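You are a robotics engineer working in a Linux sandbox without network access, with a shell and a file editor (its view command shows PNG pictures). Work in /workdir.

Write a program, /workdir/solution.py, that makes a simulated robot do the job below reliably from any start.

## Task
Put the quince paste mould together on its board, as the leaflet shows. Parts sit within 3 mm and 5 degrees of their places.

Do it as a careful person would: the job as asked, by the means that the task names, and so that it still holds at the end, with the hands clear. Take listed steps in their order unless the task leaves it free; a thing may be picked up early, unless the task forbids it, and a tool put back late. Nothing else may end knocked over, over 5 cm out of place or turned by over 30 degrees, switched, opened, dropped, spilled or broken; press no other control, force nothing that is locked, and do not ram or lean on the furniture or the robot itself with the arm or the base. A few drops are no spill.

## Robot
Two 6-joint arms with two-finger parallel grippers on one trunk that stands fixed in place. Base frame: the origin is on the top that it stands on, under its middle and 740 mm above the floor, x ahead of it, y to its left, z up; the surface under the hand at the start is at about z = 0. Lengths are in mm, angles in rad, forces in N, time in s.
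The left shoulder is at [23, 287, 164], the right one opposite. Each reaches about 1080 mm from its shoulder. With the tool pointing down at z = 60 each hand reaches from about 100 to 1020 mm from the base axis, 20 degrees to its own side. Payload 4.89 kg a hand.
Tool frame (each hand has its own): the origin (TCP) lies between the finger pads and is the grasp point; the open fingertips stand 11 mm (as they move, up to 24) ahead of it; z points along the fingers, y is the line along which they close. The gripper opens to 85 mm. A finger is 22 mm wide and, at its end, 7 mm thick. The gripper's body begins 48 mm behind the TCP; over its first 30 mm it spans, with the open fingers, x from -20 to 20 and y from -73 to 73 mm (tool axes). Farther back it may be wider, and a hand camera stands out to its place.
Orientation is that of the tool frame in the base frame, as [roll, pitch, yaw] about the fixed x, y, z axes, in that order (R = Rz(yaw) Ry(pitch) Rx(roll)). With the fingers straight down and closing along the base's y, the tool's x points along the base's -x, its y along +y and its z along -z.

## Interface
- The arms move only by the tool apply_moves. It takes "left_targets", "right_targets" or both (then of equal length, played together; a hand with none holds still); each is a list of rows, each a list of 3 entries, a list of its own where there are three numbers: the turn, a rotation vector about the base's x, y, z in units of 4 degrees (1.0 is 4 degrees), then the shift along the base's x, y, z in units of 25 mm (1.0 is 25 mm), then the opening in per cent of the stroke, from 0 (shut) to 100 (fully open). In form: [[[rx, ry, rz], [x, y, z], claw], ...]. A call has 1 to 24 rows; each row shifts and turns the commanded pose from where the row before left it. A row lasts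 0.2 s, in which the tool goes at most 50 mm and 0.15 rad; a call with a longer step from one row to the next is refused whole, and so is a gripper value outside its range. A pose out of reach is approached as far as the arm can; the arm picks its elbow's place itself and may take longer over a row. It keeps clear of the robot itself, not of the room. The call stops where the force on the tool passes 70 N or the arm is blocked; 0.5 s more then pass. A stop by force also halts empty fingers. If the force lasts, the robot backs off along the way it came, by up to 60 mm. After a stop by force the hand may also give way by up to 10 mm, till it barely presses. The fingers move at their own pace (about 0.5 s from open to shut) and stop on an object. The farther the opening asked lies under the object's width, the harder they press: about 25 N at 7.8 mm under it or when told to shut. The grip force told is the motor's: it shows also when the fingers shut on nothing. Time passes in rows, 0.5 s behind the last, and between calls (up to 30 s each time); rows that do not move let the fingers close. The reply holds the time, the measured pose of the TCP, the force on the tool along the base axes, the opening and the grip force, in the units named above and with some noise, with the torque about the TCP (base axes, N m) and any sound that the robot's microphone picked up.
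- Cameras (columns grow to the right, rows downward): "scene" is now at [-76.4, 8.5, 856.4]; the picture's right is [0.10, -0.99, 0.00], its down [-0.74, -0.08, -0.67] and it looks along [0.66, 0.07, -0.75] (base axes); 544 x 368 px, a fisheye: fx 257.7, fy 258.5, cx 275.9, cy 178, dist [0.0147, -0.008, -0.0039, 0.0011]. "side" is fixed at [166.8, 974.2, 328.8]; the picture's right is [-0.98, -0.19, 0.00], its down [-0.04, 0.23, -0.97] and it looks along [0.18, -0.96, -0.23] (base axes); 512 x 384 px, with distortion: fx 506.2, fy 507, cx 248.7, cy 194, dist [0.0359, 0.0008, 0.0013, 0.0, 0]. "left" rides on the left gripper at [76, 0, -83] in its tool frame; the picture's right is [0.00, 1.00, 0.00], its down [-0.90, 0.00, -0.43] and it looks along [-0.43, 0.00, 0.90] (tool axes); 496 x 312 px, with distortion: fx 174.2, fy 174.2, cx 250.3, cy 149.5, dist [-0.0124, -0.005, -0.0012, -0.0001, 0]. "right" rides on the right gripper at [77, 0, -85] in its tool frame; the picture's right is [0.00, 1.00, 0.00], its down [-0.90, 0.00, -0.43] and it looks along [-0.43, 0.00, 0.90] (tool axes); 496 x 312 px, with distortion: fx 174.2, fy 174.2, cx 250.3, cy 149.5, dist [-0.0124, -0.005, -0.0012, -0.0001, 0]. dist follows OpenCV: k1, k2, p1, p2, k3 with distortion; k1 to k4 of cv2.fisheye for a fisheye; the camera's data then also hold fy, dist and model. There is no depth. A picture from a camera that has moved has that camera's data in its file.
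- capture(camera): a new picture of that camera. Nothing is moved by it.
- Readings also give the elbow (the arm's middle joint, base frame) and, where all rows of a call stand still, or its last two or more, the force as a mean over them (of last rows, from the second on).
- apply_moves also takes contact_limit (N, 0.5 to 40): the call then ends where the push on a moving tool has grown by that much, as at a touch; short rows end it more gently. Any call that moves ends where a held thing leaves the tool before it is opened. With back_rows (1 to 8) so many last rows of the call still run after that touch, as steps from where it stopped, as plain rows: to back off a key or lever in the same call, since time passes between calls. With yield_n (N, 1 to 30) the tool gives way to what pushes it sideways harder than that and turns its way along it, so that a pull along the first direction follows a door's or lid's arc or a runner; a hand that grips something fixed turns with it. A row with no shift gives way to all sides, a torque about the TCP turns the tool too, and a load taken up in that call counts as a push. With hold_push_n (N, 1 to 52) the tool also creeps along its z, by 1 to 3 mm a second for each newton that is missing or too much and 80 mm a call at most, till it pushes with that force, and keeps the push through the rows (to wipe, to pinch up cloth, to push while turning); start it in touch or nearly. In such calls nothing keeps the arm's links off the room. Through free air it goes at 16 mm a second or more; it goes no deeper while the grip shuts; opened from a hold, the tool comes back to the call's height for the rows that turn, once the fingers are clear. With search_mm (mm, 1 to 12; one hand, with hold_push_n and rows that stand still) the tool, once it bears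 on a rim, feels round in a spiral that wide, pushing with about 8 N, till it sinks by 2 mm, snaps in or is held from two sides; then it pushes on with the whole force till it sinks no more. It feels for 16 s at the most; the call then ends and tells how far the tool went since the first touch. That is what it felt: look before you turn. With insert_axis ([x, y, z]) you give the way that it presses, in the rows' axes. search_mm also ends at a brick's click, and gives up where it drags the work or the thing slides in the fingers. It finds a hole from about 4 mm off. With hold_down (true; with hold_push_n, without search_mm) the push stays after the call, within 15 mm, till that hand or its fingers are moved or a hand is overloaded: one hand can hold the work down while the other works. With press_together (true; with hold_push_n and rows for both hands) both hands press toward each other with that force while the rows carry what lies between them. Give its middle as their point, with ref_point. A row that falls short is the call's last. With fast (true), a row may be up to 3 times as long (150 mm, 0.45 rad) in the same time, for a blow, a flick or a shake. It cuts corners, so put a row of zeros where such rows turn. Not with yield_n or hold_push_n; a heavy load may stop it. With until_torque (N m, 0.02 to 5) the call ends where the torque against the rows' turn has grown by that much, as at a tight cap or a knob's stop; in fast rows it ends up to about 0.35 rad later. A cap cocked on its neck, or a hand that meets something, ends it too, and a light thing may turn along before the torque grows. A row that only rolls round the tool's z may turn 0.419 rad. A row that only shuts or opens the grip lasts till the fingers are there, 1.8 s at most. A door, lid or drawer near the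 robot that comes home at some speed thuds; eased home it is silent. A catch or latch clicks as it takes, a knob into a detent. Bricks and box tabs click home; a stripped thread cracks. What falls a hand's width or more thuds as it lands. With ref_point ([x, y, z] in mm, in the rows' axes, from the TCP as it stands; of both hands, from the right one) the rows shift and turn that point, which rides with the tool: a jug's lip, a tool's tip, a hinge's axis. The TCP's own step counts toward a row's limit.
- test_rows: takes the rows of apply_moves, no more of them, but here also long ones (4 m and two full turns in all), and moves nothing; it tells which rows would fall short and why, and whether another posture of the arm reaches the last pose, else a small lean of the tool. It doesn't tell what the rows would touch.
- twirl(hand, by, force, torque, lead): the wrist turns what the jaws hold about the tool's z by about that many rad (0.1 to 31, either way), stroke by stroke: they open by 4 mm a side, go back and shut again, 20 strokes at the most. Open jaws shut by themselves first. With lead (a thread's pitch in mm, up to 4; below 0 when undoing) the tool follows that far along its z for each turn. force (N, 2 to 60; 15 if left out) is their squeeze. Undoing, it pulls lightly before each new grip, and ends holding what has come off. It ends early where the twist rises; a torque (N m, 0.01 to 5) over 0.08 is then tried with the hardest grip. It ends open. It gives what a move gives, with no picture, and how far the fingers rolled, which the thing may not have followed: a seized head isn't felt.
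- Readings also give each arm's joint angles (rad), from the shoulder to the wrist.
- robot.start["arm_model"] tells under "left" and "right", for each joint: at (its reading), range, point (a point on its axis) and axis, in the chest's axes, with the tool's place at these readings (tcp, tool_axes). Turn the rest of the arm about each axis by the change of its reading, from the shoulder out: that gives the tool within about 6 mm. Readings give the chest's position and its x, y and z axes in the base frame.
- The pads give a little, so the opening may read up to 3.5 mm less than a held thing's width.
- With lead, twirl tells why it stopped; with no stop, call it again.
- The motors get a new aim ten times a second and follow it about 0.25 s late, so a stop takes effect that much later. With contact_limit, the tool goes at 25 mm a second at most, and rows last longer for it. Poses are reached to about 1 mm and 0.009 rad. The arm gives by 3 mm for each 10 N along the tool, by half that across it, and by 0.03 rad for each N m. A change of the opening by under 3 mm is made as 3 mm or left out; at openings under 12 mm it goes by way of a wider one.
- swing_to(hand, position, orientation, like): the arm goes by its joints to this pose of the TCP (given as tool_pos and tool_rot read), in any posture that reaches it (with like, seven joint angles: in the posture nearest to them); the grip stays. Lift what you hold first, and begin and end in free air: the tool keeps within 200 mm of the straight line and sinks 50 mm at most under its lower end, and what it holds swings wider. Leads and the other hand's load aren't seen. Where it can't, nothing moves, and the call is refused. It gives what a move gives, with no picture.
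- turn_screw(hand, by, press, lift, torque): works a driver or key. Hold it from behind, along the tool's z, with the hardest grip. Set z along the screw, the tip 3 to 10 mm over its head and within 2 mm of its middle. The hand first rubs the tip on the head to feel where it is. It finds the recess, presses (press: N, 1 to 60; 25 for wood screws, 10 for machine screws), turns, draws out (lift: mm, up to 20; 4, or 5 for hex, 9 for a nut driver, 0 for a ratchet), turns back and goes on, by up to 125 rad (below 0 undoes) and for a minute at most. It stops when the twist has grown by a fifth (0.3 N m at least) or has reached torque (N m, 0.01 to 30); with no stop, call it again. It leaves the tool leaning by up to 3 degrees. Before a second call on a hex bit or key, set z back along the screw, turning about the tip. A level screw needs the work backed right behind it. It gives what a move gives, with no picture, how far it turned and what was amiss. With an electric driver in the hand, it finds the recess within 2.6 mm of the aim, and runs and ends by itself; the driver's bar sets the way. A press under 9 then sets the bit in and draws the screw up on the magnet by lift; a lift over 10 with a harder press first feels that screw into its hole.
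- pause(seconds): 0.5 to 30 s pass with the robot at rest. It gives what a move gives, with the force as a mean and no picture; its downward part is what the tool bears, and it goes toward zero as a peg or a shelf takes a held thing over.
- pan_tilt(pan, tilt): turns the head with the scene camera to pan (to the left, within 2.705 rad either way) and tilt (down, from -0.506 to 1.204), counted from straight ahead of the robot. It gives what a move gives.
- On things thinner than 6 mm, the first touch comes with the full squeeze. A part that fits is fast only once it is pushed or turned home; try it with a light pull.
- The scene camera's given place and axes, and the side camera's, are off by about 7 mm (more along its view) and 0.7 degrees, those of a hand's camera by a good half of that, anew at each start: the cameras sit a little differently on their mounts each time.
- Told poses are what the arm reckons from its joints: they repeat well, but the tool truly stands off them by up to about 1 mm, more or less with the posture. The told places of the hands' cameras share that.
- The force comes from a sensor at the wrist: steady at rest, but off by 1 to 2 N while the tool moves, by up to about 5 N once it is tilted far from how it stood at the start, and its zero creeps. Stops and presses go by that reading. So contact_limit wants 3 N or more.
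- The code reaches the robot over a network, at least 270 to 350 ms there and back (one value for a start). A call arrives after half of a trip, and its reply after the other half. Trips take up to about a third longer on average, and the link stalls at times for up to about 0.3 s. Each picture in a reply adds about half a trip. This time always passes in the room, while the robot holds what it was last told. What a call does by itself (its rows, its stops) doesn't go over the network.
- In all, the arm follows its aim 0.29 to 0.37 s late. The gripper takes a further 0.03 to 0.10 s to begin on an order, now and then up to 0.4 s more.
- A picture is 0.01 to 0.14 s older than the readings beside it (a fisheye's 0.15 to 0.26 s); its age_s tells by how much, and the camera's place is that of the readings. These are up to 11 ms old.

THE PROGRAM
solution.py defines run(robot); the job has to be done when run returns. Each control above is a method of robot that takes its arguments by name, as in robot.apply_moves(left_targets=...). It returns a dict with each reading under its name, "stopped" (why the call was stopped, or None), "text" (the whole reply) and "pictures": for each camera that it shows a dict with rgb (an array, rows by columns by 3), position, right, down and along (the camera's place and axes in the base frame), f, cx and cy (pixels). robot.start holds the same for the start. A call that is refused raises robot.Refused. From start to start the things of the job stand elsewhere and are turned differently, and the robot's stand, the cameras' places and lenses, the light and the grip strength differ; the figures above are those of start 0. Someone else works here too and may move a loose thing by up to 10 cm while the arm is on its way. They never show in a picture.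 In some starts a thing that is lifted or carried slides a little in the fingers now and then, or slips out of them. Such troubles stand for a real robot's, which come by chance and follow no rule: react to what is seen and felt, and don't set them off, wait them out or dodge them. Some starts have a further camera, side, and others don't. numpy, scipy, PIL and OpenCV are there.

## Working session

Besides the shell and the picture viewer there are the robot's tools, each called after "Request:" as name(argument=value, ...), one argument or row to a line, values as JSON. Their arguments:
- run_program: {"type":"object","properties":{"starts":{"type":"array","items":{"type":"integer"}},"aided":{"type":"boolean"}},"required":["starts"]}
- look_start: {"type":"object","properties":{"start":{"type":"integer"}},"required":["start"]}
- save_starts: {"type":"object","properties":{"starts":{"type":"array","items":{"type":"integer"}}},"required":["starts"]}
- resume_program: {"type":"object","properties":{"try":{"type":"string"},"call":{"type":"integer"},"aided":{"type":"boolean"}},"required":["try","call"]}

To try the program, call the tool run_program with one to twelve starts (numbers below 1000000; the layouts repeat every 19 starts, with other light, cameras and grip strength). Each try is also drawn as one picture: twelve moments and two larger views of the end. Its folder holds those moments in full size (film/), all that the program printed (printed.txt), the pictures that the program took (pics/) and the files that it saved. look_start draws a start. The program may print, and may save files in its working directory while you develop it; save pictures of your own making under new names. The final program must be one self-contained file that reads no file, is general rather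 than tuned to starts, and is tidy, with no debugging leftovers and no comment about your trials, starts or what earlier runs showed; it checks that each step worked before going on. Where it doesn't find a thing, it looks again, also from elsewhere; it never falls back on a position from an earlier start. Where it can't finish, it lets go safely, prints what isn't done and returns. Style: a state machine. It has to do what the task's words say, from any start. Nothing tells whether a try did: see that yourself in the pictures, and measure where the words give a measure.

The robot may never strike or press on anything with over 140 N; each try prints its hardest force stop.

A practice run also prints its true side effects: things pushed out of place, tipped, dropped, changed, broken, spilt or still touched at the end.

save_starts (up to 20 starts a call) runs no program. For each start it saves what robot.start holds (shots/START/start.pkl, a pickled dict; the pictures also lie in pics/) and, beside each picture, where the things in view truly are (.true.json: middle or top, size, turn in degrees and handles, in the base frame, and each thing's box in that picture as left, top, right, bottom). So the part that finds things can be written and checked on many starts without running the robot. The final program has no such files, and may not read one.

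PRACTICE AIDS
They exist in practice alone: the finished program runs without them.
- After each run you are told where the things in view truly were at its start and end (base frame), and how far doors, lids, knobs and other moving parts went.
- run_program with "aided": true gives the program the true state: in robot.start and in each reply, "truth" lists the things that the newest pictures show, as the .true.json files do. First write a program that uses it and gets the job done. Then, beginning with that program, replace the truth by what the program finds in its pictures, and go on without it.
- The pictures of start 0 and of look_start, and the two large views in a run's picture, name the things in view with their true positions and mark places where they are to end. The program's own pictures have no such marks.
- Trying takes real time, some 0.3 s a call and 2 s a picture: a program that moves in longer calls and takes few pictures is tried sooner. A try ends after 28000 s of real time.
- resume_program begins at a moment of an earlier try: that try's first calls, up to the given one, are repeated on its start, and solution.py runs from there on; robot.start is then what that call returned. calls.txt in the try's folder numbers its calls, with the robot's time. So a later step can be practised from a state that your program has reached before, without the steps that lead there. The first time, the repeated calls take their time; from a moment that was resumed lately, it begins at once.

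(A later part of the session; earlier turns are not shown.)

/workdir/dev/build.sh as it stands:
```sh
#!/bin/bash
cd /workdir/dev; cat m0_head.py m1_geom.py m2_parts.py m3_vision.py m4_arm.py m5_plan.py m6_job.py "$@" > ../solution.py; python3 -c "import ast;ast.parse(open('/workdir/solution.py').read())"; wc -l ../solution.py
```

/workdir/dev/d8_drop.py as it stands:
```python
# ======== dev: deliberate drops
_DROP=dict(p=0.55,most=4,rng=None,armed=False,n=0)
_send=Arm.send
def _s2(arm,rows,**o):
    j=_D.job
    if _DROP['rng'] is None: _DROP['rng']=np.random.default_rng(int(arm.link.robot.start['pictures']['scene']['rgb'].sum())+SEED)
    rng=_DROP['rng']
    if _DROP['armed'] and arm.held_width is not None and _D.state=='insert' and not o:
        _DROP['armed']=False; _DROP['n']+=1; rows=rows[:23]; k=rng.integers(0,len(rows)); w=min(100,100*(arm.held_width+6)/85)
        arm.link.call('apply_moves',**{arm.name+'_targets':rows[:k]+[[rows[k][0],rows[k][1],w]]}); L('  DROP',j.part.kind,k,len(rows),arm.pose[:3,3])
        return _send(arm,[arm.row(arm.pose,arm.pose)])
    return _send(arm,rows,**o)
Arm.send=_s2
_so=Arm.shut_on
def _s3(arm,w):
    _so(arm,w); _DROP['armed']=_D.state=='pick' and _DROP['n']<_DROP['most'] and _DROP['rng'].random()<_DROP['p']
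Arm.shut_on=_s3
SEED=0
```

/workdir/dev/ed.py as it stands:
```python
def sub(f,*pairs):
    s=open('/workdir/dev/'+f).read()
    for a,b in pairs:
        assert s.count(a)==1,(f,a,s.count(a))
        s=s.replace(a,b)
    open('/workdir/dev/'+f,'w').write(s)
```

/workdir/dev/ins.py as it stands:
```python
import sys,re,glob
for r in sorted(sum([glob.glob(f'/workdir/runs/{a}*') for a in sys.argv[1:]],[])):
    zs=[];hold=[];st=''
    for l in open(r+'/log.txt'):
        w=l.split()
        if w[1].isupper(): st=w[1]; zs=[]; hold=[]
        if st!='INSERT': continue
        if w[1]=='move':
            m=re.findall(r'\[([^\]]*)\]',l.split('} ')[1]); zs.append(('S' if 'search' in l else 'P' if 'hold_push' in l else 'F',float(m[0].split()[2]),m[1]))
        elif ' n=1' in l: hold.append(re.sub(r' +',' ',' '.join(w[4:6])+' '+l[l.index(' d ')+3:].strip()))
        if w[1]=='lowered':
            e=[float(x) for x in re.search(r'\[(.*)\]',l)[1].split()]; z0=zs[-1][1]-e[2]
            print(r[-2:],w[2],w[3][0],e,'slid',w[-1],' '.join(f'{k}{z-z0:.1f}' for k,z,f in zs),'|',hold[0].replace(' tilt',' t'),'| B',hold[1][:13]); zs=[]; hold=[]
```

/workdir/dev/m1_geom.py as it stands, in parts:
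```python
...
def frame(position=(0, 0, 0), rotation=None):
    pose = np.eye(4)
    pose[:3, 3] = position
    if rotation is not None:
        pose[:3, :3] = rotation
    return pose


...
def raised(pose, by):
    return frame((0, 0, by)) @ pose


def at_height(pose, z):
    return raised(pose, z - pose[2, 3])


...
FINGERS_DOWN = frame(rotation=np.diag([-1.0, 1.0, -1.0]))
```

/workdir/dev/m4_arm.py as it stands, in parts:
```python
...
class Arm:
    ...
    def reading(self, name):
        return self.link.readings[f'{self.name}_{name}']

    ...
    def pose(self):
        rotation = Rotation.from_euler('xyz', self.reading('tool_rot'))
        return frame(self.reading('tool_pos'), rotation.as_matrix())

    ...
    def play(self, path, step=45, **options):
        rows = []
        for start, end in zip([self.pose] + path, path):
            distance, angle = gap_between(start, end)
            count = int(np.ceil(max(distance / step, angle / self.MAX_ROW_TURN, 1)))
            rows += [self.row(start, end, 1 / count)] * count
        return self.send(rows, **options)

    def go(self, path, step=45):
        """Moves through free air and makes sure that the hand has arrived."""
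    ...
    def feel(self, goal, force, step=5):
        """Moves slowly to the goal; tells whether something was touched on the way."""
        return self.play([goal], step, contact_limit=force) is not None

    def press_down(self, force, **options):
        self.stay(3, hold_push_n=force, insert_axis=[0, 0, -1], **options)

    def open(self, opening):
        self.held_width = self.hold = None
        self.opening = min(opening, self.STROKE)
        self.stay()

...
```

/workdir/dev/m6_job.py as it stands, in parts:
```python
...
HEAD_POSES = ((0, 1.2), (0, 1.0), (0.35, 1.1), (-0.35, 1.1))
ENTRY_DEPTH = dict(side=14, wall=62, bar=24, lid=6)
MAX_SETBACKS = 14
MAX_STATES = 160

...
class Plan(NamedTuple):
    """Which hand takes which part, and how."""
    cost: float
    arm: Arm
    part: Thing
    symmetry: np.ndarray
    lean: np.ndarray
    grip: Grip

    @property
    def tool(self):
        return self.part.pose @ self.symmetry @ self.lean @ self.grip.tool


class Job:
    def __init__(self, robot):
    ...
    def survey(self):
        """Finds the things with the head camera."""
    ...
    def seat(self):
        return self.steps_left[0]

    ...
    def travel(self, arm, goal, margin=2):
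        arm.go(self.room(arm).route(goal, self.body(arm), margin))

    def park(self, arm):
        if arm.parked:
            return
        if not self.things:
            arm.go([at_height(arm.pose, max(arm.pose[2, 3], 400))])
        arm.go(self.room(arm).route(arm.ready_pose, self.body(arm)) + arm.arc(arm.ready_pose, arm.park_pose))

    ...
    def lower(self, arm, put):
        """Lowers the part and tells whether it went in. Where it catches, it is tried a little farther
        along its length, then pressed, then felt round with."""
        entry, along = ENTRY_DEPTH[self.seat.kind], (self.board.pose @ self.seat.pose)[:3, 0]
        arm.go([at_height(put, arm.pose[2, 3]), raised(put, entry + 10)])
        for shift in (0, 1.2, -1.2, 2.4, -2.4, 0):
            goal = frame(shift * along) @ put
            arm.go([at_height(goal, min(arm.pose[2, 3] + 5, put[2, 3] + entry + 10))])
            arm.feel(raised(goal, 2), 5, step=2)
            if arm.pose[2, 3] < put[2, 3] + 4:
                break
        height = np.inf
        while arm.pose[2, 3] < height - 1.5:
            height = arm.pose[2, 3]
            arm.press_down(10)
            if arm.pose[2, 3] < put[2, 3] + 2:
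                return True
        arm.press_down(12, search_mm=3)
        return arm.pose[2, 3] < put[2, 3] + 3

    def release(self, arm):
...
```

Request:
run_program(
  starts=[57,58,64,65,66,69,75,59,67],
  aided=true,
)

```text
start 57: the program ran to its end; ended at 576 s after 384 calls; force stops 0; side effects: none; picture: runs/022_start57/film.png
truly, at the start (base frame, mm): mould side middle [295.0, 351.0, 47.0], turned -77.0 degrees; mould side middle [233.0, 336.0, 47.0], turned 103.0 degrees; cross wall middle [316.0, -232.0, 43.0], turned -26.0 degrees; cross wall middle [294.0, -277.0, 43.0], turned -26.0 degrees; cross wall middle [272.0, -322.0, 43.0], turned -26.0 degrees; dark tie bar middle [515.0, -79.0, 21.0], turned 129.0 degrees; dark tie bar middle [503.0, -261.0, 21.0], turned -177.0 degrees; mould lid middle [550.0, 404.0, 19.0], turned 80.0 degrees; leaflet middle [682.0, 25.0, 133.0], turned -91.0 degrees; short rack middle [294.0, -277.0, 13.0], turned -26.0 degrees; mould board middle [360.0, 50.0, 17.0], turned -90.0 degrees
truly, at the end (base frame, mm): mould side middle [402.0, 51.0, 55.0], turned -90.0 degrees; mould side middle [319.0, 51.0, 55.0], turned 90.0 degrees; cross wall middle [361.0, 51.0, 59.0], turned 0.0 degrees; cross wall middle [361.0, -30.0, 59.0], turned 0.0 degrees; cross wall middle [360.0, 131.0, 59.0], turned 0.0 degrees; dark tie bar middle [361.0, -61.0, 87.0], turned -180.0 degrees; dark tie bar middle [360.0, 163.0, 87.0], turned -180.0 degrees; mould lid middle [360.0, 51.0, 103.0], turned -90.0 degrees
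The mould is together.

start 58: the program ran to its end; ended at 624 s after 388 calls; force stops 0; side effects: none; picture: runs/022_start58/film.png
truly, at the start (base frame, mm): mould side middle [298.0, 294.0, 47.0], turned -105.0 degrees; mould side middle [236.0, 310.0, 47.0], turned 75.0 degrees; cross wall middle [181.0, -303.0, 43.0], turned 21.0 degrees; cross wall middle [199.0, -349.0, 43.0], turned 21.0 degrees; cross wall middle [216.0, -396.0, 43.0], turned 21.0 degrees; dark tie bar middle [412.0, -67.0, 21.0], turned 97.0 degrees; dark tie bar middle [353.0, -433.0, 21.0], turned -32.0 degrees; mould lid middle [584.0, 285.0, 19.0], turned -82.0 degrees; leaflet middle [607.0, -152.0, 133.0], turned -91.0 degrees; mould board middle [310.0, -50.0, 17.0], turned -90.0 degrees
truly, at the end (base frame, mm): mould side middle [352.0, -49.0, 55.0], turned -90.0 degrees; mould side middle [268.0, -50.0, 55.0], turned 90.0 degrees; cross wall middle [310.0, -50.0, 59.0], turned -180.0 degrees; cross wall middle [309.0, -130.0, 59.0], turned -180.0 degrees; cross wall middle [310.0, 30.0, 59.0], turned -180.0 degrees; dark tie bar middle [310.0, 63.0, 87.0], turned 0.0 degrees; dark tie bar middle [310.0, -161.0, 87.0], turned 0.0 degrees; mould lid middle [311.0, -49.0, 103.0], turned -90.0 degrees
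The mould is together.

start 64: the program ran to its end; ended at 590 s after 386 calls; force stops 0; side effects: none; picture: runs/022_start64/film.png
truly, at the start (base frame, mm): mould side middle [297.0, 312.0, 47.0], turned -84.0 degrees; mould side middle [234.0, 305.0, 47.0], turned 96.0 degrees; cross wall middle [164.0, -258.0, 43.0], turned 36.0 degrees; cross wall middle [194.0, -298.0, 43.0], turned 36.0 degrees; cross wall middle [223.0, -339.0, 43.0], turned 36.0 degrees; dark tie bar middle [148.0, 23.0, 21.0], turned 134.0 degrees; dark tie bar middle [438.0, -280.0, 21.0], turned -107.0 degrees; mould lid middle [619.0, 221.0, 19.0], turned -149.0 degrees; leaflet middle [616.0, -102.0, 133.0], turned -85.0 degrees; mould board middle [310.0, 0.0, 17.0], turned -90.0 degrees; short rack middle [194.0, -298.0, 13.0], turned 36.0 degrees
truly, at the end (base frame, mm): mould side middle [269.0, 0.0, 55.0], turned 90.0 degrees; mould side middle [352.0, -1.0, 55.0], turned -90.0 degrees; cross wall middle [310.0, -1.0, 59.0], turned -180.0 degrees; cross wall middle [310.0, 80.0, 59.0], turned -180.0 degrees; cross wall middle [310.0, -80.0, 59.0], turned -180.0 degrees; dark tie bar middle [309.0, 112.0, 87.0], turned -180.0 degrees; dark tie bar middle [311.0, -112.0, 87.0], turned -180.0 degrees; mould lid middle [310.0, -1.0, 103.0], turned 90.0 degrees
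The mould is together.

start 65: the program ran to its end; ended at 691 s after 436 calls; force stops 0; side effects: none; picture: runs/022_start65/film.png
truly, at the start (base frame, mm): mould side middle [405.0, 283.0, 47.0], turned -85.0 degrees; mould side middle [341.0, 278.0, 47.0], turned 95.0 degrees; cross wall middle [203.0, -201.0, 43.0], turned 2.0 degrees; cross wall middle [205.0, -251.0, 43.0], turned 2.0 degrees; cross wall middle [208.0, -301.0, 43.0], turned 2.0 degrees; dark tie bar middle [304.0, -333.0, 21.0], turned -89.0 degrees; dark tie bar middle [395.0, -327.0, 21.0], turned -43.0 degrees; mould lid middle [571.0, 376.0, 19.0], turned 21.0 degrees; leaflet middle [592.0, -32.0, 133.0], turned -89.0 degrees; mould board middle [360.0, -50.0, 17.0], turned -90.0 degrees; long rack middle [373.0, 280.0, 13.0], turned -85.0 degrees
truly, at the end (base frame, mm): mould side middle [319.0, -49.0, 55.0], turned 90.0 degrees; mould side middle [402.0, -49.0, 55.0], turned -90.0 degrees; cross wall middle [361.0, -49.0, 59.0], turned 0.0 degrees; cross wall middle [361.0, -129.0, 59.0], turned 0.0 degrees; cross wall middle [360.0, 31.0, 59.0], turned 0.0 degrees; dark tie bar middle [360.0, 63.0, 87.0], turned 0.0 degrees; dark tie bar middle [360.0, -161.0, 87.0], turned 0.0 degrees; mould lid middle [361.0, -49.0, 103.0], turned -90.0 degrees
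INSERT: the left hand has lost its part
The mould is together.

start 66: the program ran to its end; ended at 609 s after 397 calls; force stops 0; side effects: none; picture: runs/022_start66/film.png
truly, at the start (base frame, mm): mould side middle [410.0, 336.0, 47.0], turned -69.0 degrees; mould side middle [350.0, 313.0, 47.0], turned 111.0 degrees; cross wall middle [350.0, -243.0, 43.0], turned 1.0 degrees; cross wall middle [351.0, -293.0, 43.0], turned 1.0 degrees; cross wall middle [352.0, -343.0, 43.0], turned 1.0 degrees; dark tie bar middle [527.0, -197.0, 21.0], turned -125.0 degrees; dark tie bar middle [525.0, -378.0, 21.0], turned 133.0 degrees; mould lid middle [609.0, 349.0, 19.0], turned 37.0 degrees; leaflet middle [684.0, -50.0, 133.0], turned -90.0 degrees; mould board middle [360.0, 0.0, 17.0], turned -90.0 degrees; short rack middle [351.0, -293.0, 13.0], turned 1.0 degrees
truly, at the end (base frame, mm): mould side middle [318.0, 1.0, 55.0], turned 90.0 degrees; mould side middle [402.0, 1.0, 55.0], turned -90.0 degrees; cross wall middle [360.0, 1.0, 59.0], turned 0.0 degrees; cross wall middle [360.0, -79.0, 59.0], turned 0.0 degrees; cross wall middle [360.0, 81.0, 59.0], turned 0.0 degrees; dark tie bar middle [360.0, -111.0, 87.0], turned 180.0 degrees; dark tie bar middle [360.0, 113.0, 87.0], turned 180.0 degrees; mould lid middle [360.0, 1.0, 103.0], turned -91.0 degrees
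The mould is together.

start 69: the program ran to its end; ended at 572 s after 394 calls; force stops 0; side effects: none; picture: runs/022_start69/film.png
truly, at the start (base frame, mm): mould side middle [339.0, 265.0, 47.0], turned -86.0 degrees; mould side middle [276.0, 261.0, 47.0], turned 94.0 degrees; cross wall middle [231.0, -259.0, 43.0], turned 31.0 degrees; cross wall middle [258.0, -302.0, 43.0], turned 31.0 degrees; cross wall middle [284.0, -345.0, 43.0], turned 31.0 degrees; dark tie bar middle [221.0, -130.0, 21.0], turned 118.0 degrees; dark tie bar middle [418.0, -407.0, 21.0], turned -38.0 degrees; mould lid middle [636.0, 284.0, 19.0], turned 130.0 degrees; leaflet middle [559.0, -98.0, 133.0], turned -93.0 degrees; mould board middle [360.0, -50.0, 17.0], turned -90.0 degrees
truly, at the end (base frame, mm): mould side middle [402.0, -50.0, 55.0], turned -90.0 degrees; mould side middle [319.0, -50.0, 55.0], turned 90.0 degrees; cross wall middle [361.0, -50.0, 59.0], turned 0.0 degrees; cross wall middle [361.0, -130.0, 59.0], turned 0.0 degrees; cross wall middle [361.0, 30.0, 59.0], turned 0.0 degrees; dark tie bar middle [360.0, -162.0, 87.0], turned 0.0 degrees; dark tie bar middle [361.0, 63.0, 87.0], turned 0.0 degrees; mould lid middle [361.0, -51.0, 103.0], turned 90.0 degrees
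The mould is together.

start 75: the program ran to its end; ended at 648 s after 444 calls; force stops 0; side effects: none; picture: runs/022_start75/film.png
truly, at the start (base frame, mm): mould side middle [251.0, 273.0, 47.0], turned -78.0 degrees; mould side middle [189.0, 259.0, 47.0], turned 102.0 degrees; cross wall middle [207.0, -327.0, 43.0], turned 16.0 degrees; cross wall middle [220.0, -375.0, 43.0], turned 16.0 degrees; cross wall middle [234.0, -423.0, 43.0], turned 16.0 degrees; dark tie bar middle [410.0, -441.0, 21.0], turned 53.0 degrees; dark tie bar middle [154.0, -140.0, 21.0], turned 88.0 degrees; mould lid middle [422.0, 324.0, 19.0], turned 174.0 degrees; leaflet middle [553.0, -106.0, 133.0], turned -96.0 degrees; mould board middle [310.0, -50.0, 17.0], turned -90.0 degrees; short rack middle [220.0, -375.0, 13.0], turned 16.0 degrees; long rack middle [220.0, 266.0, 13.0], turned -78.0 degrees
truly, at the end (base frame, mm): mould side middle [354.0, -47.0, 55.0], turned -90.0 degrees; mould side middle [271.0, -47.0, 55.0], turned 90.0 degrees; cross wall middle [313.0, -47.0, 59.0], turned 180.0 degrees; cross wall middle [313.0, -127.0, 59.0], turned 180.0 degrees; cross wall middle [313.0, 33.0, 59.0], turned -180.0 degrees; dark tie bar middle [313.0, 65.0, 87.0], turned 0.0 degrees; dark tie bar middle [312.0, -159.0, 87.0], turned 180.0 degrees; mould lid middle [312.0, -48.0, 103.0], turned 89.0 degrees
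PICK: the left hand has lost its part
The mould is together.

start 59: the program ran to its end; ended at 683 s after 433 calls; force stops 0; side effects: none; picture: runs/022_start59/film.png
truly, at the start (base frame, mm): mould side middle [376.0, 326.0, 47.0], turned -88.0 degrees; mould side middle [312.0, 324.0, 47.0], turned 92.0 degrees; cross wall middle [192.0, -194.0, 43.0], turned 4.0 degrees; cross wall middle [196.0, -243.0, 43.0], turned 4.0 degrees; cross wall middle [199.0, -293.0, 43.0], turned 4.0 degrees; dark tie bar middle [417.0, -49.0, 21.0], turned 88.0 degrees; dark tie bar middle [295.0, -295.0, 21.0], turned -110.0 degrees; mould lid middle [596.0, 270.0, 19.0], turned 26.0 degrees; leaflet middle [601.0, -90.0, 133.0], turned -84.0 degrees; mould board middle [310.0, 0.0, 17.0], turned -90.0 degrees
truly, at the end (base frame, mm): mould side middle [352.0, 2.0, 55.0], turned -89.0 degrees; mould side middle [269.0, 1.0, 55.0], turned 91.0 degrees; cross wall middle [311.0, 2.0, 59.0], turned 1.0 degrees; cross wall middle [309.0, 81.0, 59.0], turned 1.0 degrees; cross wall middle [312.0, -79.0, 59.0], turned 1.0 degrees; dark tie bar middle [309.0, 113.0, 87.0], turned -179.0 degrees; dark tie bar middle [313.0, -110.0, 87.0], turned -179.0 degrees; mould lid middle [310.0, 1.0, 103.0], turned -89.0 degrees
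INSERT: the left hand has lost its part
The mould is together.

start 67: the program ran to its end; ended at 733 s after 427 calls; force stops 0; side effects: none; picture: runs/022_start67/film.png
truly, at the start (base frame, mm): mould side middle [340.0, 391.0, 47.0], turned -103.0 degrees; mould side middle [277.0, 405.0, 47.0], turned 77.0 degrees; cross wall middle [208.0, -233.0, 43.0], turned -14.0 degrees; cross wall middle [196.0, -281.0, 43.0], turned -14.0 degrees; cross wall middle [184.0, -330.0, 43.0], turned -14.0 degrees; dark tie bar middle [371.0, 22.0, 21.0], turned 92.0 degrees; dark tie bar middle [402.0, -253.0, 21.0], turned -88.0 degrees; mould lid middle [455.0, 466.0, 19.0], turned 92.0 degrees; leaflet middle [507.0, 55.0, 133.0], turned -87.0 degrees; mould board middle [260.0, 50.0, 17.0], turned -90.0 degrees; short rack middle [196.0, -281.0, 13.0], turned -14.0 degrees
truly, at the end (base frame, mm): mould side middle [221.0, 54.0, 55.0], turned 89.0 degrees; mould side middle [305.0, 52.0, 55.0], turned -91.0 degrees; cross wall middle [264.0, 53.0, 59.0], turned -2.0 degrees; cross wall middle [262.0, -27.0, 59.0], turned -1.0 degrees; cross wall middle [265.0, 133.0, 59.0], turned -1.0 degrees; dark tie bar middle [261.0, -59.0, 87.0], turned 179.0 degrees; dark tie bar middle [265.0, 165.0, 87.0], turned 179.0 degrees; mould lid middle [264.0, 53.0, 103.0], turned -91.0 degrees
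The mould is together.
```

```bash
cd /workdir/dev; python3 ins.py 022 | grep -E "F[0-9]|S-?[0-9]| F \[" | cut -c1-200; python3 ins.py 022 | wc -l; grep -E "lowered|board n=1 v=2|HITCH" ../runs/022_start67/log.txt | cut -c1-150;  grep -E "lowered|board n=1 v=2|HITCH" ../runs/022_start75/log.txt | cut -c1-150
```

```text
57 wall T [0.8, 0.2, 0.2] slid 0.2 F58.8 P0.2 | c=0.69 e=0.82 [ 0. 0.2 -0.2 0. -0. -0. ] err [-0.6 0.1 0.1] t 1 | B c=0.88 e=0.89
57 wall T [0.7, -0.4, 1.2] slid -0.5 F59.9 P1.2 | c=0.70 e=0.80 [ 0.1 -0.1 0.5 0. -0.1 0. ] err [-0.6 0.4 0.8] t 0 | B c=0.91 e=0.87
58 wall T [1.0, -0.6, -0.6] slid 1.8 F58.7 P-0.6 | c=0.72 e=0.76 [-1.8 -0.1 -1.8 -0. 0.2 -0. ] err [ 0.2 -0.2 -0.4] t 0 | B c=0.88 e=0.91
58 bar T [-0.4, 0.4, -0.0] slid -0.4 F11.7 F12.7 P0.0 | c=0.69 e=0.79 [-0.3 -0.9 0.4 -0. 0. 0.2] err [ 0.5 -0.5 0.3] t 0 | B c=0.88 e=0.85
58 bar T [1.1, 0.3, -1.7] slid 1.8 F8.5 P-1.7 | c=0.74 e=0.85 [ 0.1 -0.6 -1.8 0. 0.2 0.1] err [ 1.2 -1.3 -2.3] t 0 | B c=0.84 e=0.78
59 side T [-0.7, -0.6, 1.0] slid 1.8 F5.2 F5.0 F4.8 F5.0 F6.7 F5.1 P5.1 S1.0 | c=0.78 e=0.87 [-0.5 -0.3 -1.9 0. -0.2 -0.1] err [-0.4 0.6 4.6] t 1 | B c=0.96 e=0.93
59 wall T [-0.6, -0.5, 1.8] slid 1.1 F4.5 F4.0 P4.0 S1.8 | c=0.71 e=0.75 [ 1.3 -0.1 -1.1 -0. -0.1 0. ] err [-2.7 0. 3.3] t 0 | B c=0.88 e=0.91
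59 bar T [0.9, 0.3, -4.1] slid 7.6 F5.9 F3.8 P-4.1 | c=0.69 e=0.72 [ 2.1 -0.2 -0.6 -0. -0.2 -0.2] err [-1. 0.2 3.2] t 3 | B c=0.91 e=0.88
64 side T [1.4, 0.5, -0.1] slid -0.5 F5.2 F5.3 F6.4 P-0.1 | c=0.85 e=0.84 [-0.3 0.2 0.5 -0. 0. -0.2] err [-0.4 -0.2 0.7] t 0 | B c=0.87 e=0.81
64 side T [1.4, -0.2, -0.3] slid -0.0 F9.8 P-0.3 | c=0.76 e=0.93 [ 1. -0.1 0.1 0. -0.1 -0.1] err [-0.7 -0.9 -0.3] t 0 | B c=0.91 e=0.86
64 bar T [-0.1, 0.3, -0.8] slid 1.0 F11.2 P-0.8 | c=0.74 e=0.87 [ 0.2 1.1 -1. 0. -0. -0. ] err [ 0.3 -0.8 -0.6] t 0 | B c=0.90 e=0.88
65 side T [1.4, 0.2, -0.2] slid 4.1 F10.5 P-0.2 | c=0.78 e=0.71 [-0.4 -0.3 -1.3 -0. -0.1 -0.2] err [0.3 0.3 2.7] t 0 | B c=0.92 e=0.82
65 bar F [-1.2, -0.5, 3.0] slid -0.4 F3.7 P3.4 S3.0 | c=0.69 e=0.88 [-0.5 -0.6 0.4 -0. 0.1 -0.1] err [-0.5 -0.2 -1. ] t 1 | B c=0.87 e=0.88
65 bar T [0.7, -0.5, -0.9] slid 3.4 F19.3 P-0.9 | c=0.68 e=0.90 [-0.1 -0.2 -3.7 0. 0.4 -0. ] err [ 0. -1.2 -0.7] t 1 | B c=0.87 e=0.85
66 side T [1.8, -0.7, -0.4] slid 0.8 F11.2 F10.3 F11.0 F11.2 F11.3 F5.9 P5.6 S-0.4 | c=0.88 e=0.87 [ 1.1 1.4 -0.8 0. -0.2 0. ] err [-1.6 -0.2 -0.1] t 1 | B c=0.92 e=0.86
66 wall T [1.2, 0.4, -1.0] slid -1.6 F57.8 P-1.0 | c=0.69 e=0.75 [ 0.6 -1. 1.6 0. -0.1 0. ] err [ 0.4 -0.9 -1.3] t 0 | B c=0.88 e=0.88
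66 wall T [1.0, 0.5, -0.2] slid -0.9 F58.8 P-0.2 | c=0.73 e=0.85 [ 0.4 -0.9 0.9 -0. -0.1 0. ] err [-1.3 -0.4 0.1] t 0 | B c=0.91 e=0.88
67 side T [1.0, -0.2, -4.8] slid 8.7 F3.8 P2.8 S-4.8 | c=0.76 e=0.46 [ 1.6 -0.9 0.4 0. -0.1 -0.1] err [-0.9 -1.4 6.5] t 3 | B c=0.91 e=0.85
67 side T [-1.0, 0.5, -0.2] slid 0.3 F9.2 F8.4 F4.0 F7.0 F4.9 F5.7 P5.6 S-0.2 | c=0.90 e=0.82 [ 1.3 1.2 -0.3 -0.1 -0.1 -0. ] err [-1.3 0. -0.4] t 1 | B c=0.92 e=0.89
67 wall T [-0.9, 0.6, 0.0] slid -0.3 F58.7 F58.6 P0.0 | c=0.92 e=0.81 [-0.6 -0.8 0.3 -0. 0. 0.1] err [-0.1 -0.2 -0.5] t 0 | B c=0.89 e=0.90
67 wall F [1.7, 1.7, 3.2] slid 0.4 F3.6 P3.6 S3.2 | c=0.90 e=0.80 [-0.7 -0.2 -0.4 0. 0.1 -0. ] err [-0.4 -0.6 3.6] t 0 | B c=0.90 e=0.90
67 wall T [2.3, 1.1, 2.3] slid 1.1 P2.3 S2.3 | c=0.91 e=0.78 [-0.6 -0.1 -0.7 0. 0. -0. ] err [-0.4 -0.5 2.6] t 0 | B c=0.89 e=0.91
69 side T [-0.4, -0.2, -0.2] slid 0.4 F9.8 F11.0 P-0.2 | c=0.84 e=0.85 [-0.9 -0.5 -0.4 -0. -0.1 -0.1] err [-0.4 -1. -0.5] t 0 | B c=0.94 e=0.79
69 wall T [0.8, 0.9, 0.3] slid 0.0 F59.2 P0.3 | c=0.90 e=0.78 [ 0. -0.5 -0. -0. -0. 0. ] err [-0.7 0.3 0.1] t 0 | B c=0.88 e=0.91
69 bar T [0.2, 0.3, 0.1] slid 0.0 F11.8 F12.1 F12.3 F9.8 F12.0 P0.1 | c=0.68 e=0.90 [ 0.1 0.2 -0. -0. 0. -0. ] err [-0.2 -0.2 -0.7] t 0 | B c=0.89 e=0.90
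75 side T [1.4, -0.1, 1.0] slid -0.5 F9.9 F9.6 F10.0 F10.4 F10.5 F6.9 P1.0 | c=0.78 e=0.91 [ 0. -0.2 0.5 -0. 0.1 0.1] err [-0.2 -0. -1.2] t 0 | B c=0.94 e=0.82
75 wall T [2.0, 1.5, 2.4] slid -0.8 P2.8 S2.4 | c=0.92 e=0.63 [ 0. 0.6 0.8 -0. -0. -0.1] err [0. 0.4 3.2] t 1 | B c=0.89 e=0.89
75 wall T [3.1, 1.3, 1.8] slid -0.6 P2.2 S1.8 | c=0.90 e=0.69 [ 0.5 0.4 0.6 0. -0.1 -0. ] err [0.6 0.1 1.7] t 1 | B c=0.91 e=0.87
75 bar T [1.8, -0.6, 1.9] slid -1.5 F13.7 F13.6 F14.0 P1.9 | c=0.66 e=0.80 [ 0.7 0.3 1.5 0. -0.3 -0.2] err [ 0.8 -0.1 2.3] t 1 | B c=0.90 e=0.91
74
121   lowered side True [ 1.  -0.2 -4.8] slid 8.7
130   board n=1 v=2 c=0.90 e=0.87 m=24757 x=1102 at [260.   49.7  17. ] d [ 0.9  0.7  0.   0.   0.  -0.4] 
202   lowered side True [-1.   0.5 -0.2] slid 0.3
216   board n=1 v=2 c=0.90 e=0.91 m=28415 x=1309 at [260.1  50.3  45. ] d [0.  0.5 0.  0.  0.  0. ] 
336   lowered wall True [-0.9  0.6  0. ] slid -0.3
347   board n=1 v=2 c=0.90 e=0.84 m=38708 x=2466 at [260.2  49.7  45. ] d [-0.3 -0.   0.   0.   0.  -0.1] 
409   lowered wall True [ 1.  -0.4  0.4] slid -0.5
420   board n=1 v=2 c=0.90 e=0.83 m=36917 x=2529 at [260.   50.2  45. ] d [ 0.3 -0.3  0.   0.   0.   0.1] 
486   lowered wall False [1.7 1.7 3.2] slid 0.4
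524   lowered wall True [2.3 1.1 2.3] slid 1.1
534   board n=1 v=2 c=0.90 e=0.86 m=37580 x=2520 at [262.8  52.8  45. ] d [-1.7  1.5  0.   0.   0.  -0.3] 
534   board n=1 v=2 c=0.90 e=0.85 m=37526 x=2520 at [262.8  52.8  45. ] d [-1.6  1.4  0.   0.   0.  -0.3] 
576   lowered bar True [ 0.6 -0.1  0.7] slid -0.9
587   board n=1 v=2 c=0.90 e=0.84 m=31124 x=2290 at [263.   53.1  45. ] d [-0.1 -0.9  0.   0.   0.   0. ] 
610   board n=1 v=2 c=0.81 e=0.77 m=10233 x=559 at [264.3  51.5  54. ] d [1.6 1.3 0.  0.  0.  0.1] 
642   lowered bar True [ 0.1  0.2 -0.2] slid 0.3
652   board n=1 v=2 c=0.85 e=0.85 m=35604 x=2331 at [263.2  52.7  54. ] d [-0.2  0.2  0.   0.   0.  -0. ] 
679   board n=1 v=2 c=0.86 e=0.75 m=7012 x=401 at [259.7  53.1  54. ] d [-0.3 -3.5  0.   0.   0.  -0.6] 
713   lowered lid True [0.1 0.6 1.4] slid -1.6
724   board n=1 v=2 c=0.76 e=0.94 m=12557 x=1128 at [263.2  53.6  54. ] d [0.2 0.6 0.  0.  0.  0. ] 
114   lowered side True [ 1.4 -0.1  1. ] slid -0.5
123   board n=1 v=2 c=0.92 e=0.88 m=25449 x=999 at [309.8 -49.1  17. ] d [-0.2 -0.1  0.   0.   0.  -0. ] 
161   lowered side True [-0.5 -0.3 -0.9] slid 0.9
170   board n=1 v=2 c=0.91 e=0.88 m=29130 x=1295 at [310.  -49.3  45. ] d [0.  0.8 0.  0.  0.  0. ] 
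232   lowered wall True [2.  1.5 2.4] slid -0.8
241   board n=1 v=2 c=0.91 e=0.84 m=39432 x=2443 at [311.  -48.2  45. ] d [-1.   0.9  0.   0.   0.  -0.1] 
290   lowered wall True [-0.3 -0.7  0.4] slid -0.7
299   board n=1 v=2 c=0.91 e=0.82 m=39399 x=2609 at [311. -48.  45.] d [0.1 0.2 0.  0.  0.  0. ] 
370   lowered wall True [3.1 1.3 1.8] slid -0.6
379   board n=1 v=2 c=0.90 e=0.80 m=38537 x=2542 at [312.5 -46.2  45. ] d [-1.8  1.3  0.   0.   0.  -0.4] 
379   board n=1 v=2 c=0.90 e=0.80 m=38498 x=2542 at [312.4 -46.3  45. ] d [-1.7  1.2  0.   0.   0.  -0.4] 
426   lowered bar True [ 1.8 -0.6  1.9] slid -1.5
435   board n=1 v=2 c=0.89 e=0.81 m=32435 x=2382 at [312.2 -46.3  45. ] d [ 0.2 -0.3  0.   0.   0.   0.1] 
527   lowered bar True [ 1.  -0.  -0.4] slid 0.5
537   board n=1 v=2 c=0.90 e=0.86 m=34619 x=2331 at [311.2 -48.2  54. ] d [ 0.3 -0.   0.   0.   0.  -0.1] 
556   board n=1 v=2 c=0.74 e=0.78 m=2666 x=103 at [313.9 -44.1  54. ] d [-4.1  2.7  0.   0.   0.   0.6] 
570 HITCH Slipped('the left hand has lost its part') ['pick:1109', 'lift:1482', 'go:755', 'play:750', 'send:736', 'check_hold:729']
604   board n=1 v=2 c=0.70 e=0.71 m=2162 x=102 at [310.7 -43.4  54. ] d [-4.8 -0.5  0.   0.   0.  -0.1] 
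630   lowered lid True [0.8 0.2 0.7] slid -0.2
639   board n=1 v=2 c=0.74 e=0.88 m=11765 x=1245 at [312.5 -46.3  54. ] d [-0.1  0.9  0.   0.   0.   0.4] 
639   board n=1 v=2 c=0.74 e=0.87 m=11712 x=1247 at [312.4 -46.3  54. ] d [-0.1  0.8  0.   0.   0.   0.4] 
```

View /workdir/runs/022_start67/film.png

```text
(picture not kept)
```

```bash
cd /workdir/dev; cat > e3.py <<'E'
from ed import sub
sub('m6_job.py',
('''        entry, along = ENTRY_DEPTH[self.seat.kind], (self.board.pose @ self.seat.pose)[:3, 0]
        arm.go([at_height(put, arm.pose[2, 3]), raised(put, entry + 10)])
        for shift in (0, 1.2, -1.2, 2.4, -2.4, 0):
            goal = frame(shift * along) @ put
            arm.go([at_height(goal, min(arm.pose[2, 3] + 5, put[2, 3] + entry + 10))])
            arm.feel(raised(goal, 2), 5, step=2)
            if arm.pose[2, 3] < put[2, 3] + 4:
                break
        height = np.inf
        while arm.pose[2, 3] < height - 1.5:
            height = arm.pose[2, 3]
            arm.press_down(10)
            if arm.pose[2, 3] < put[2, 3] + 2:
                return True
        arm.press_down(12, search_mm=3)
        return arm.pose[2, 3] < put[2, 3] + 3
''','''        kind, along = self.seat.kind, (self.board.pose @ self.seat.pose)[:3, 0]
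        seated = put[2, 3] + SEATED_WITHIN[kind]
        for shift in (0, 1.2, -1.2, 2.4, -2.4, 0):
            goal = frame(shift * along) @ put
            above = raised(goal, ENTRY_DEPTH[kind] + 10)
            arm.go([at_height(arm.pose, max(arm.height, above[2, 3])), above], step=15)
            if not arm.feel(raised(goal, 2), 5, step=2) or arm.height < seated + 1:
                break
        height = np.inf
        while put[2, 3] + 1 < arm.height < height - 1.5:
            height = arm.height
            arm.press_down(10)
        if arm.height > seated:
            arm.press_down(12, search_mm=3)
        return arm.height < seated
'''),
("ENTRY_DEPTH = dict(side=14, wall=62, bar=24, lid=6)\n","ENTRY_DEPTH = dict(side=14, wall=62, bar=24, lid=6)\nSEATED_WITHIN = dict(side=3, wall=10, bar=6, lid=3)  # Below any height at which the part can catch.\n"),
("max(arm.pose[2, 3], 400)","max(arm.height, 400)"))
sub('m4_arm.py',('''    @property
    def parked(self):''','''    @property
    def height(self):
        return self.reading('tool_pos')[2]

    @property
    def parked(self):'''))
E
python3 e3.py; cat > d_push.py <<'E'
def run(robot):
    j=Job(robot); j.survey(); a=j.arms[0]; b=j.board.pose
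    a.open(0); x,y=b[:2,3]
    p=frame((x,y+150+20,32))@FINGERS_DOWN
    j.travel(a,raised(p,150)); a.go([p],step=20); a.play([frame((0,-55,0))@p],step=5); a.play([raised(a.pose,200)]); j.park(a)
E
./build.sh d_push.py
```

```text
1544 ../solution.py
```

Request:
run_program(
  starts=[0],
  aided=true,
)

```text
start 0: the program crashed; ended at 29 s after 13 calls; force stops 1, the hardest at 70 N; side effects: none; picture: runs/023_start0/film.png
truly, at the start (base frame, mm): mould side middle [295.0, 351.0, 47.0], turned -77.0 degrees; mould side middle [233.0, 336.0, 47.0], turned 103.0 degrees; cross wall middle [316.0, -232.0, 43.0], turned -26.0 degrees; cross wall middle [294.0, -277.0, 43.0], turned -26.0 degrees; cross wall middle [272.0, -322.0, 43.0], turned -26.0 degrees; dark tie bar middle [515.0, -78.0, 21.0], turned 130.0 degrees; dark tie bar middle [504.0, -261.0, 21.0], turned -177.0 degrees; mould lid middle [550.0, 405.0, 19.0], turned 80.0 degrees; leaflet middle [682.0, 25.0, 133.0], turned -91.0 degrees; mould board middle [360.0, 50.0, 17.0], turned -90.0 degrees; short rack middle [294.0, -277.0, 13.0], turned -26.0 degrees
truly, at the end (base frame, mm): mould side middle [355.0, 418.0, 12.0], turned -84.0 degrees; mould side middle [207.0, 377.0, 47.0], turned 108.0 degrees; cross wall middle [316.0, -232.0, 43.0], turned -26.0 degrees; cross wall middle [294.0, -277.0, 43.0], turned -26.0 degrees; cross wall middle [272.0, -322.0, 43.0], turned -26.0 degrees; dark tie bar middle [515.0, -78.0, 21.0], turned 130.0 degrees; dark tie bar middle [504.0, -261.0, 21.0], turned -177.0 degrees; mould lid middle [550.0, 405.0, 19.0], turned 80.0 degrees; mould board middle [360.0, 50.0, 17.0], turned -90.0 degrees; long rack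 middle [235.0, 395.0, 13.0], turned -72.0 degrees; leaflet middle [682.0, 25.0, 133.0], turned -91.0 degrees
Traceback (most recent call last):
  File "solution.py", line 1544, in run
    j.travel(a,raised(p,150)); a.go([p],step=20); a.play([frame((0,-55,0))@p],step=5); a.play([raised(a.pose,200)]); j.park(a)
                               ~~~~^^^^^^^^^^^^^
  File "solution.py", line 765, in go
    raise Hitch(stopped or f'the {self.name} hand fell short')
<run_path>.Hitch: stopped in row 8 (left hand): the force on the tool passed its limit at 70 N (the readings are from after the stop); the commanded pose is now the measured one
```

```bash
cd /workdir/dev; cat > d_push.py <<'E'
def run(robot):
    j=Job(robot); j.survey(); a=j.arms[1]; b=j.board.pose
    a.open(0); x,y=b[:2,3]
    p=frame((x,y-150-30,33))@FINGERS_DOWN
    j.travel(a,raised(p,150)); j.travel(a,p); a.play([frame((0,55,0))@p],step=5); a.play([raised(a.pose,200)]); j.park(a)
E
./build.sh d_push.py
```

```text
1544 ../solution.py
```

Request:
run_program(
  starts=[0],
  aided=true,
)

```text
start 0: the program ran to its end; ended at 40 s after 18 calls; force stops 0; side effects: none; picture: runs/024_start0/film.png
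truly, at the start (base frame, mm): mould side middle [295.0, 351.0, 47.0], turned -77.0 degrees; mould side middle [233.0, 336.0, 47.0], turned 103.0 degrees; cross wall middle [316.0, -232.0, 43.0], turned -26.0 degrees; cross wall middle [294.0, -277.0, 43.0], turned -26.0 degrees; cross wall middle [272.0, -322.0, 43.0], turned -26.0 degrees; dark tie bar middle [515.0, -78.0, 21.0], turned 130.0 degrees; dark tie bar middle [504.0, -261.0, 21.0], turned -177.0 degrees; mould lid middle [550.0, 405.0, 19.0], turned 80.0 degrees; leaflet middle [682.0, 25.0, 133.0], turned -91.0 degrees; mould board middle [360.0, 50.0, 17.0], turned -90.0 degrees; short rack middle [294.0, -277.0, 13.0], turned -26.0 degrees
truly, at the end (base frame, mm): mould side middle [290.0, 373.0, 47.0], turned -76.0 degrees; mould side middle [233.0, 336.0, 47.0], turned 104.0 degrees; cross wall middle [316.0, -232.0, 43.0], turned -26.0 degrees; cross wall middle [294.0, -277.0, 43.0], turned -26.0 degrees; cross wall middle [272.0, -322.0, 43.0], turned -26.0 degrees; dark tie bar middle [515.0, -78.0, 21.0], turned 130.0 degrees; dark tie bar middle [504.0, -261.0, 21.0], turned -177.0 degrees; mould lid middle [550.0, 405.0, 19.0], turned 80.0 degrees
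```

```bash
cd /workdir; ls runs/024_start0/film; python3 -c "
import cv2
a=cv2.imread('runs/024_start0/film.png')[600:,:640][120:270,180:460]; b=cv2.imread('runs/022_start57/film.png')[600:,:640][120:270,180:460]
import numpy as np
cv2.imwrite('v/a.png',cv2.resize(np.hstack([a,b]),None,fx=3,fy=3,interpolation=cv2.INTER_CUBIC))"
```

```text
00_0s.png
01_7s.png
02_7s.png
03_14s.png
04_17s.png
05_17s.png
06_27s.png
07_27s.png
08_32s.png
09_40s.png
10_40s.png
11_40s.png
```

View /workdir/v/a.png

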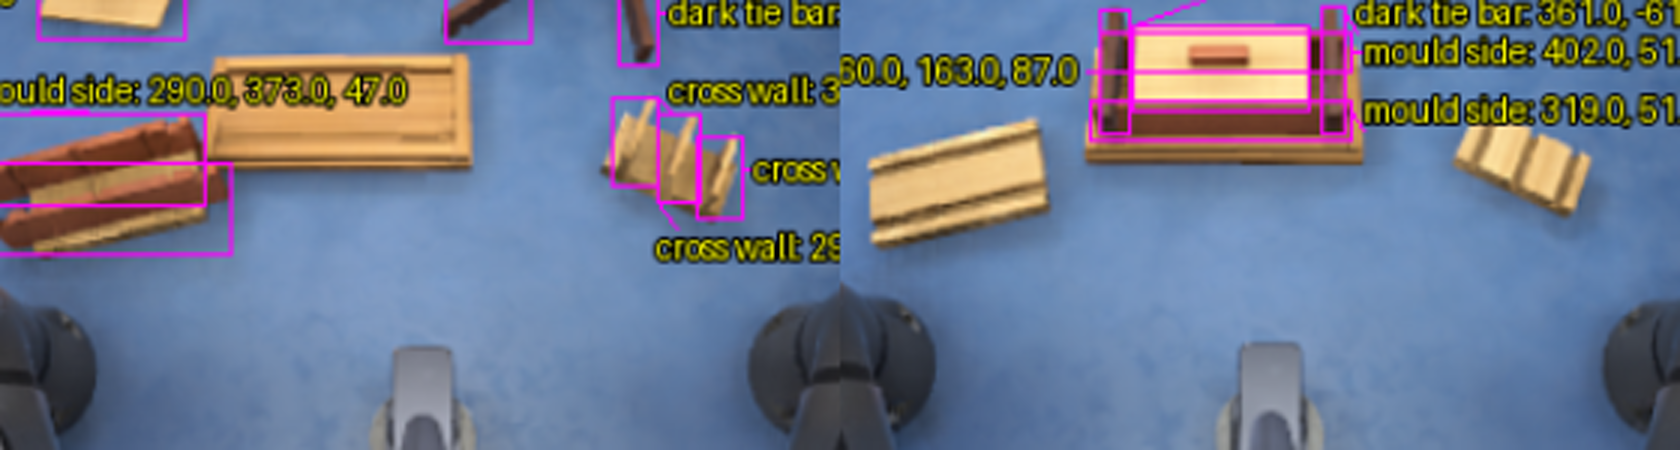

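```bash
cd /workdir/dev; ./build.sh d7_dev.py d8_drop.py; python3 -c "
for s in (94,86,78,85,76,77,83,84): print(s,s%19)"
```

```text
1613 ../solution.py
94 18
86 10
78 2
85 9
76 0
77 1
83 7
84 8
```

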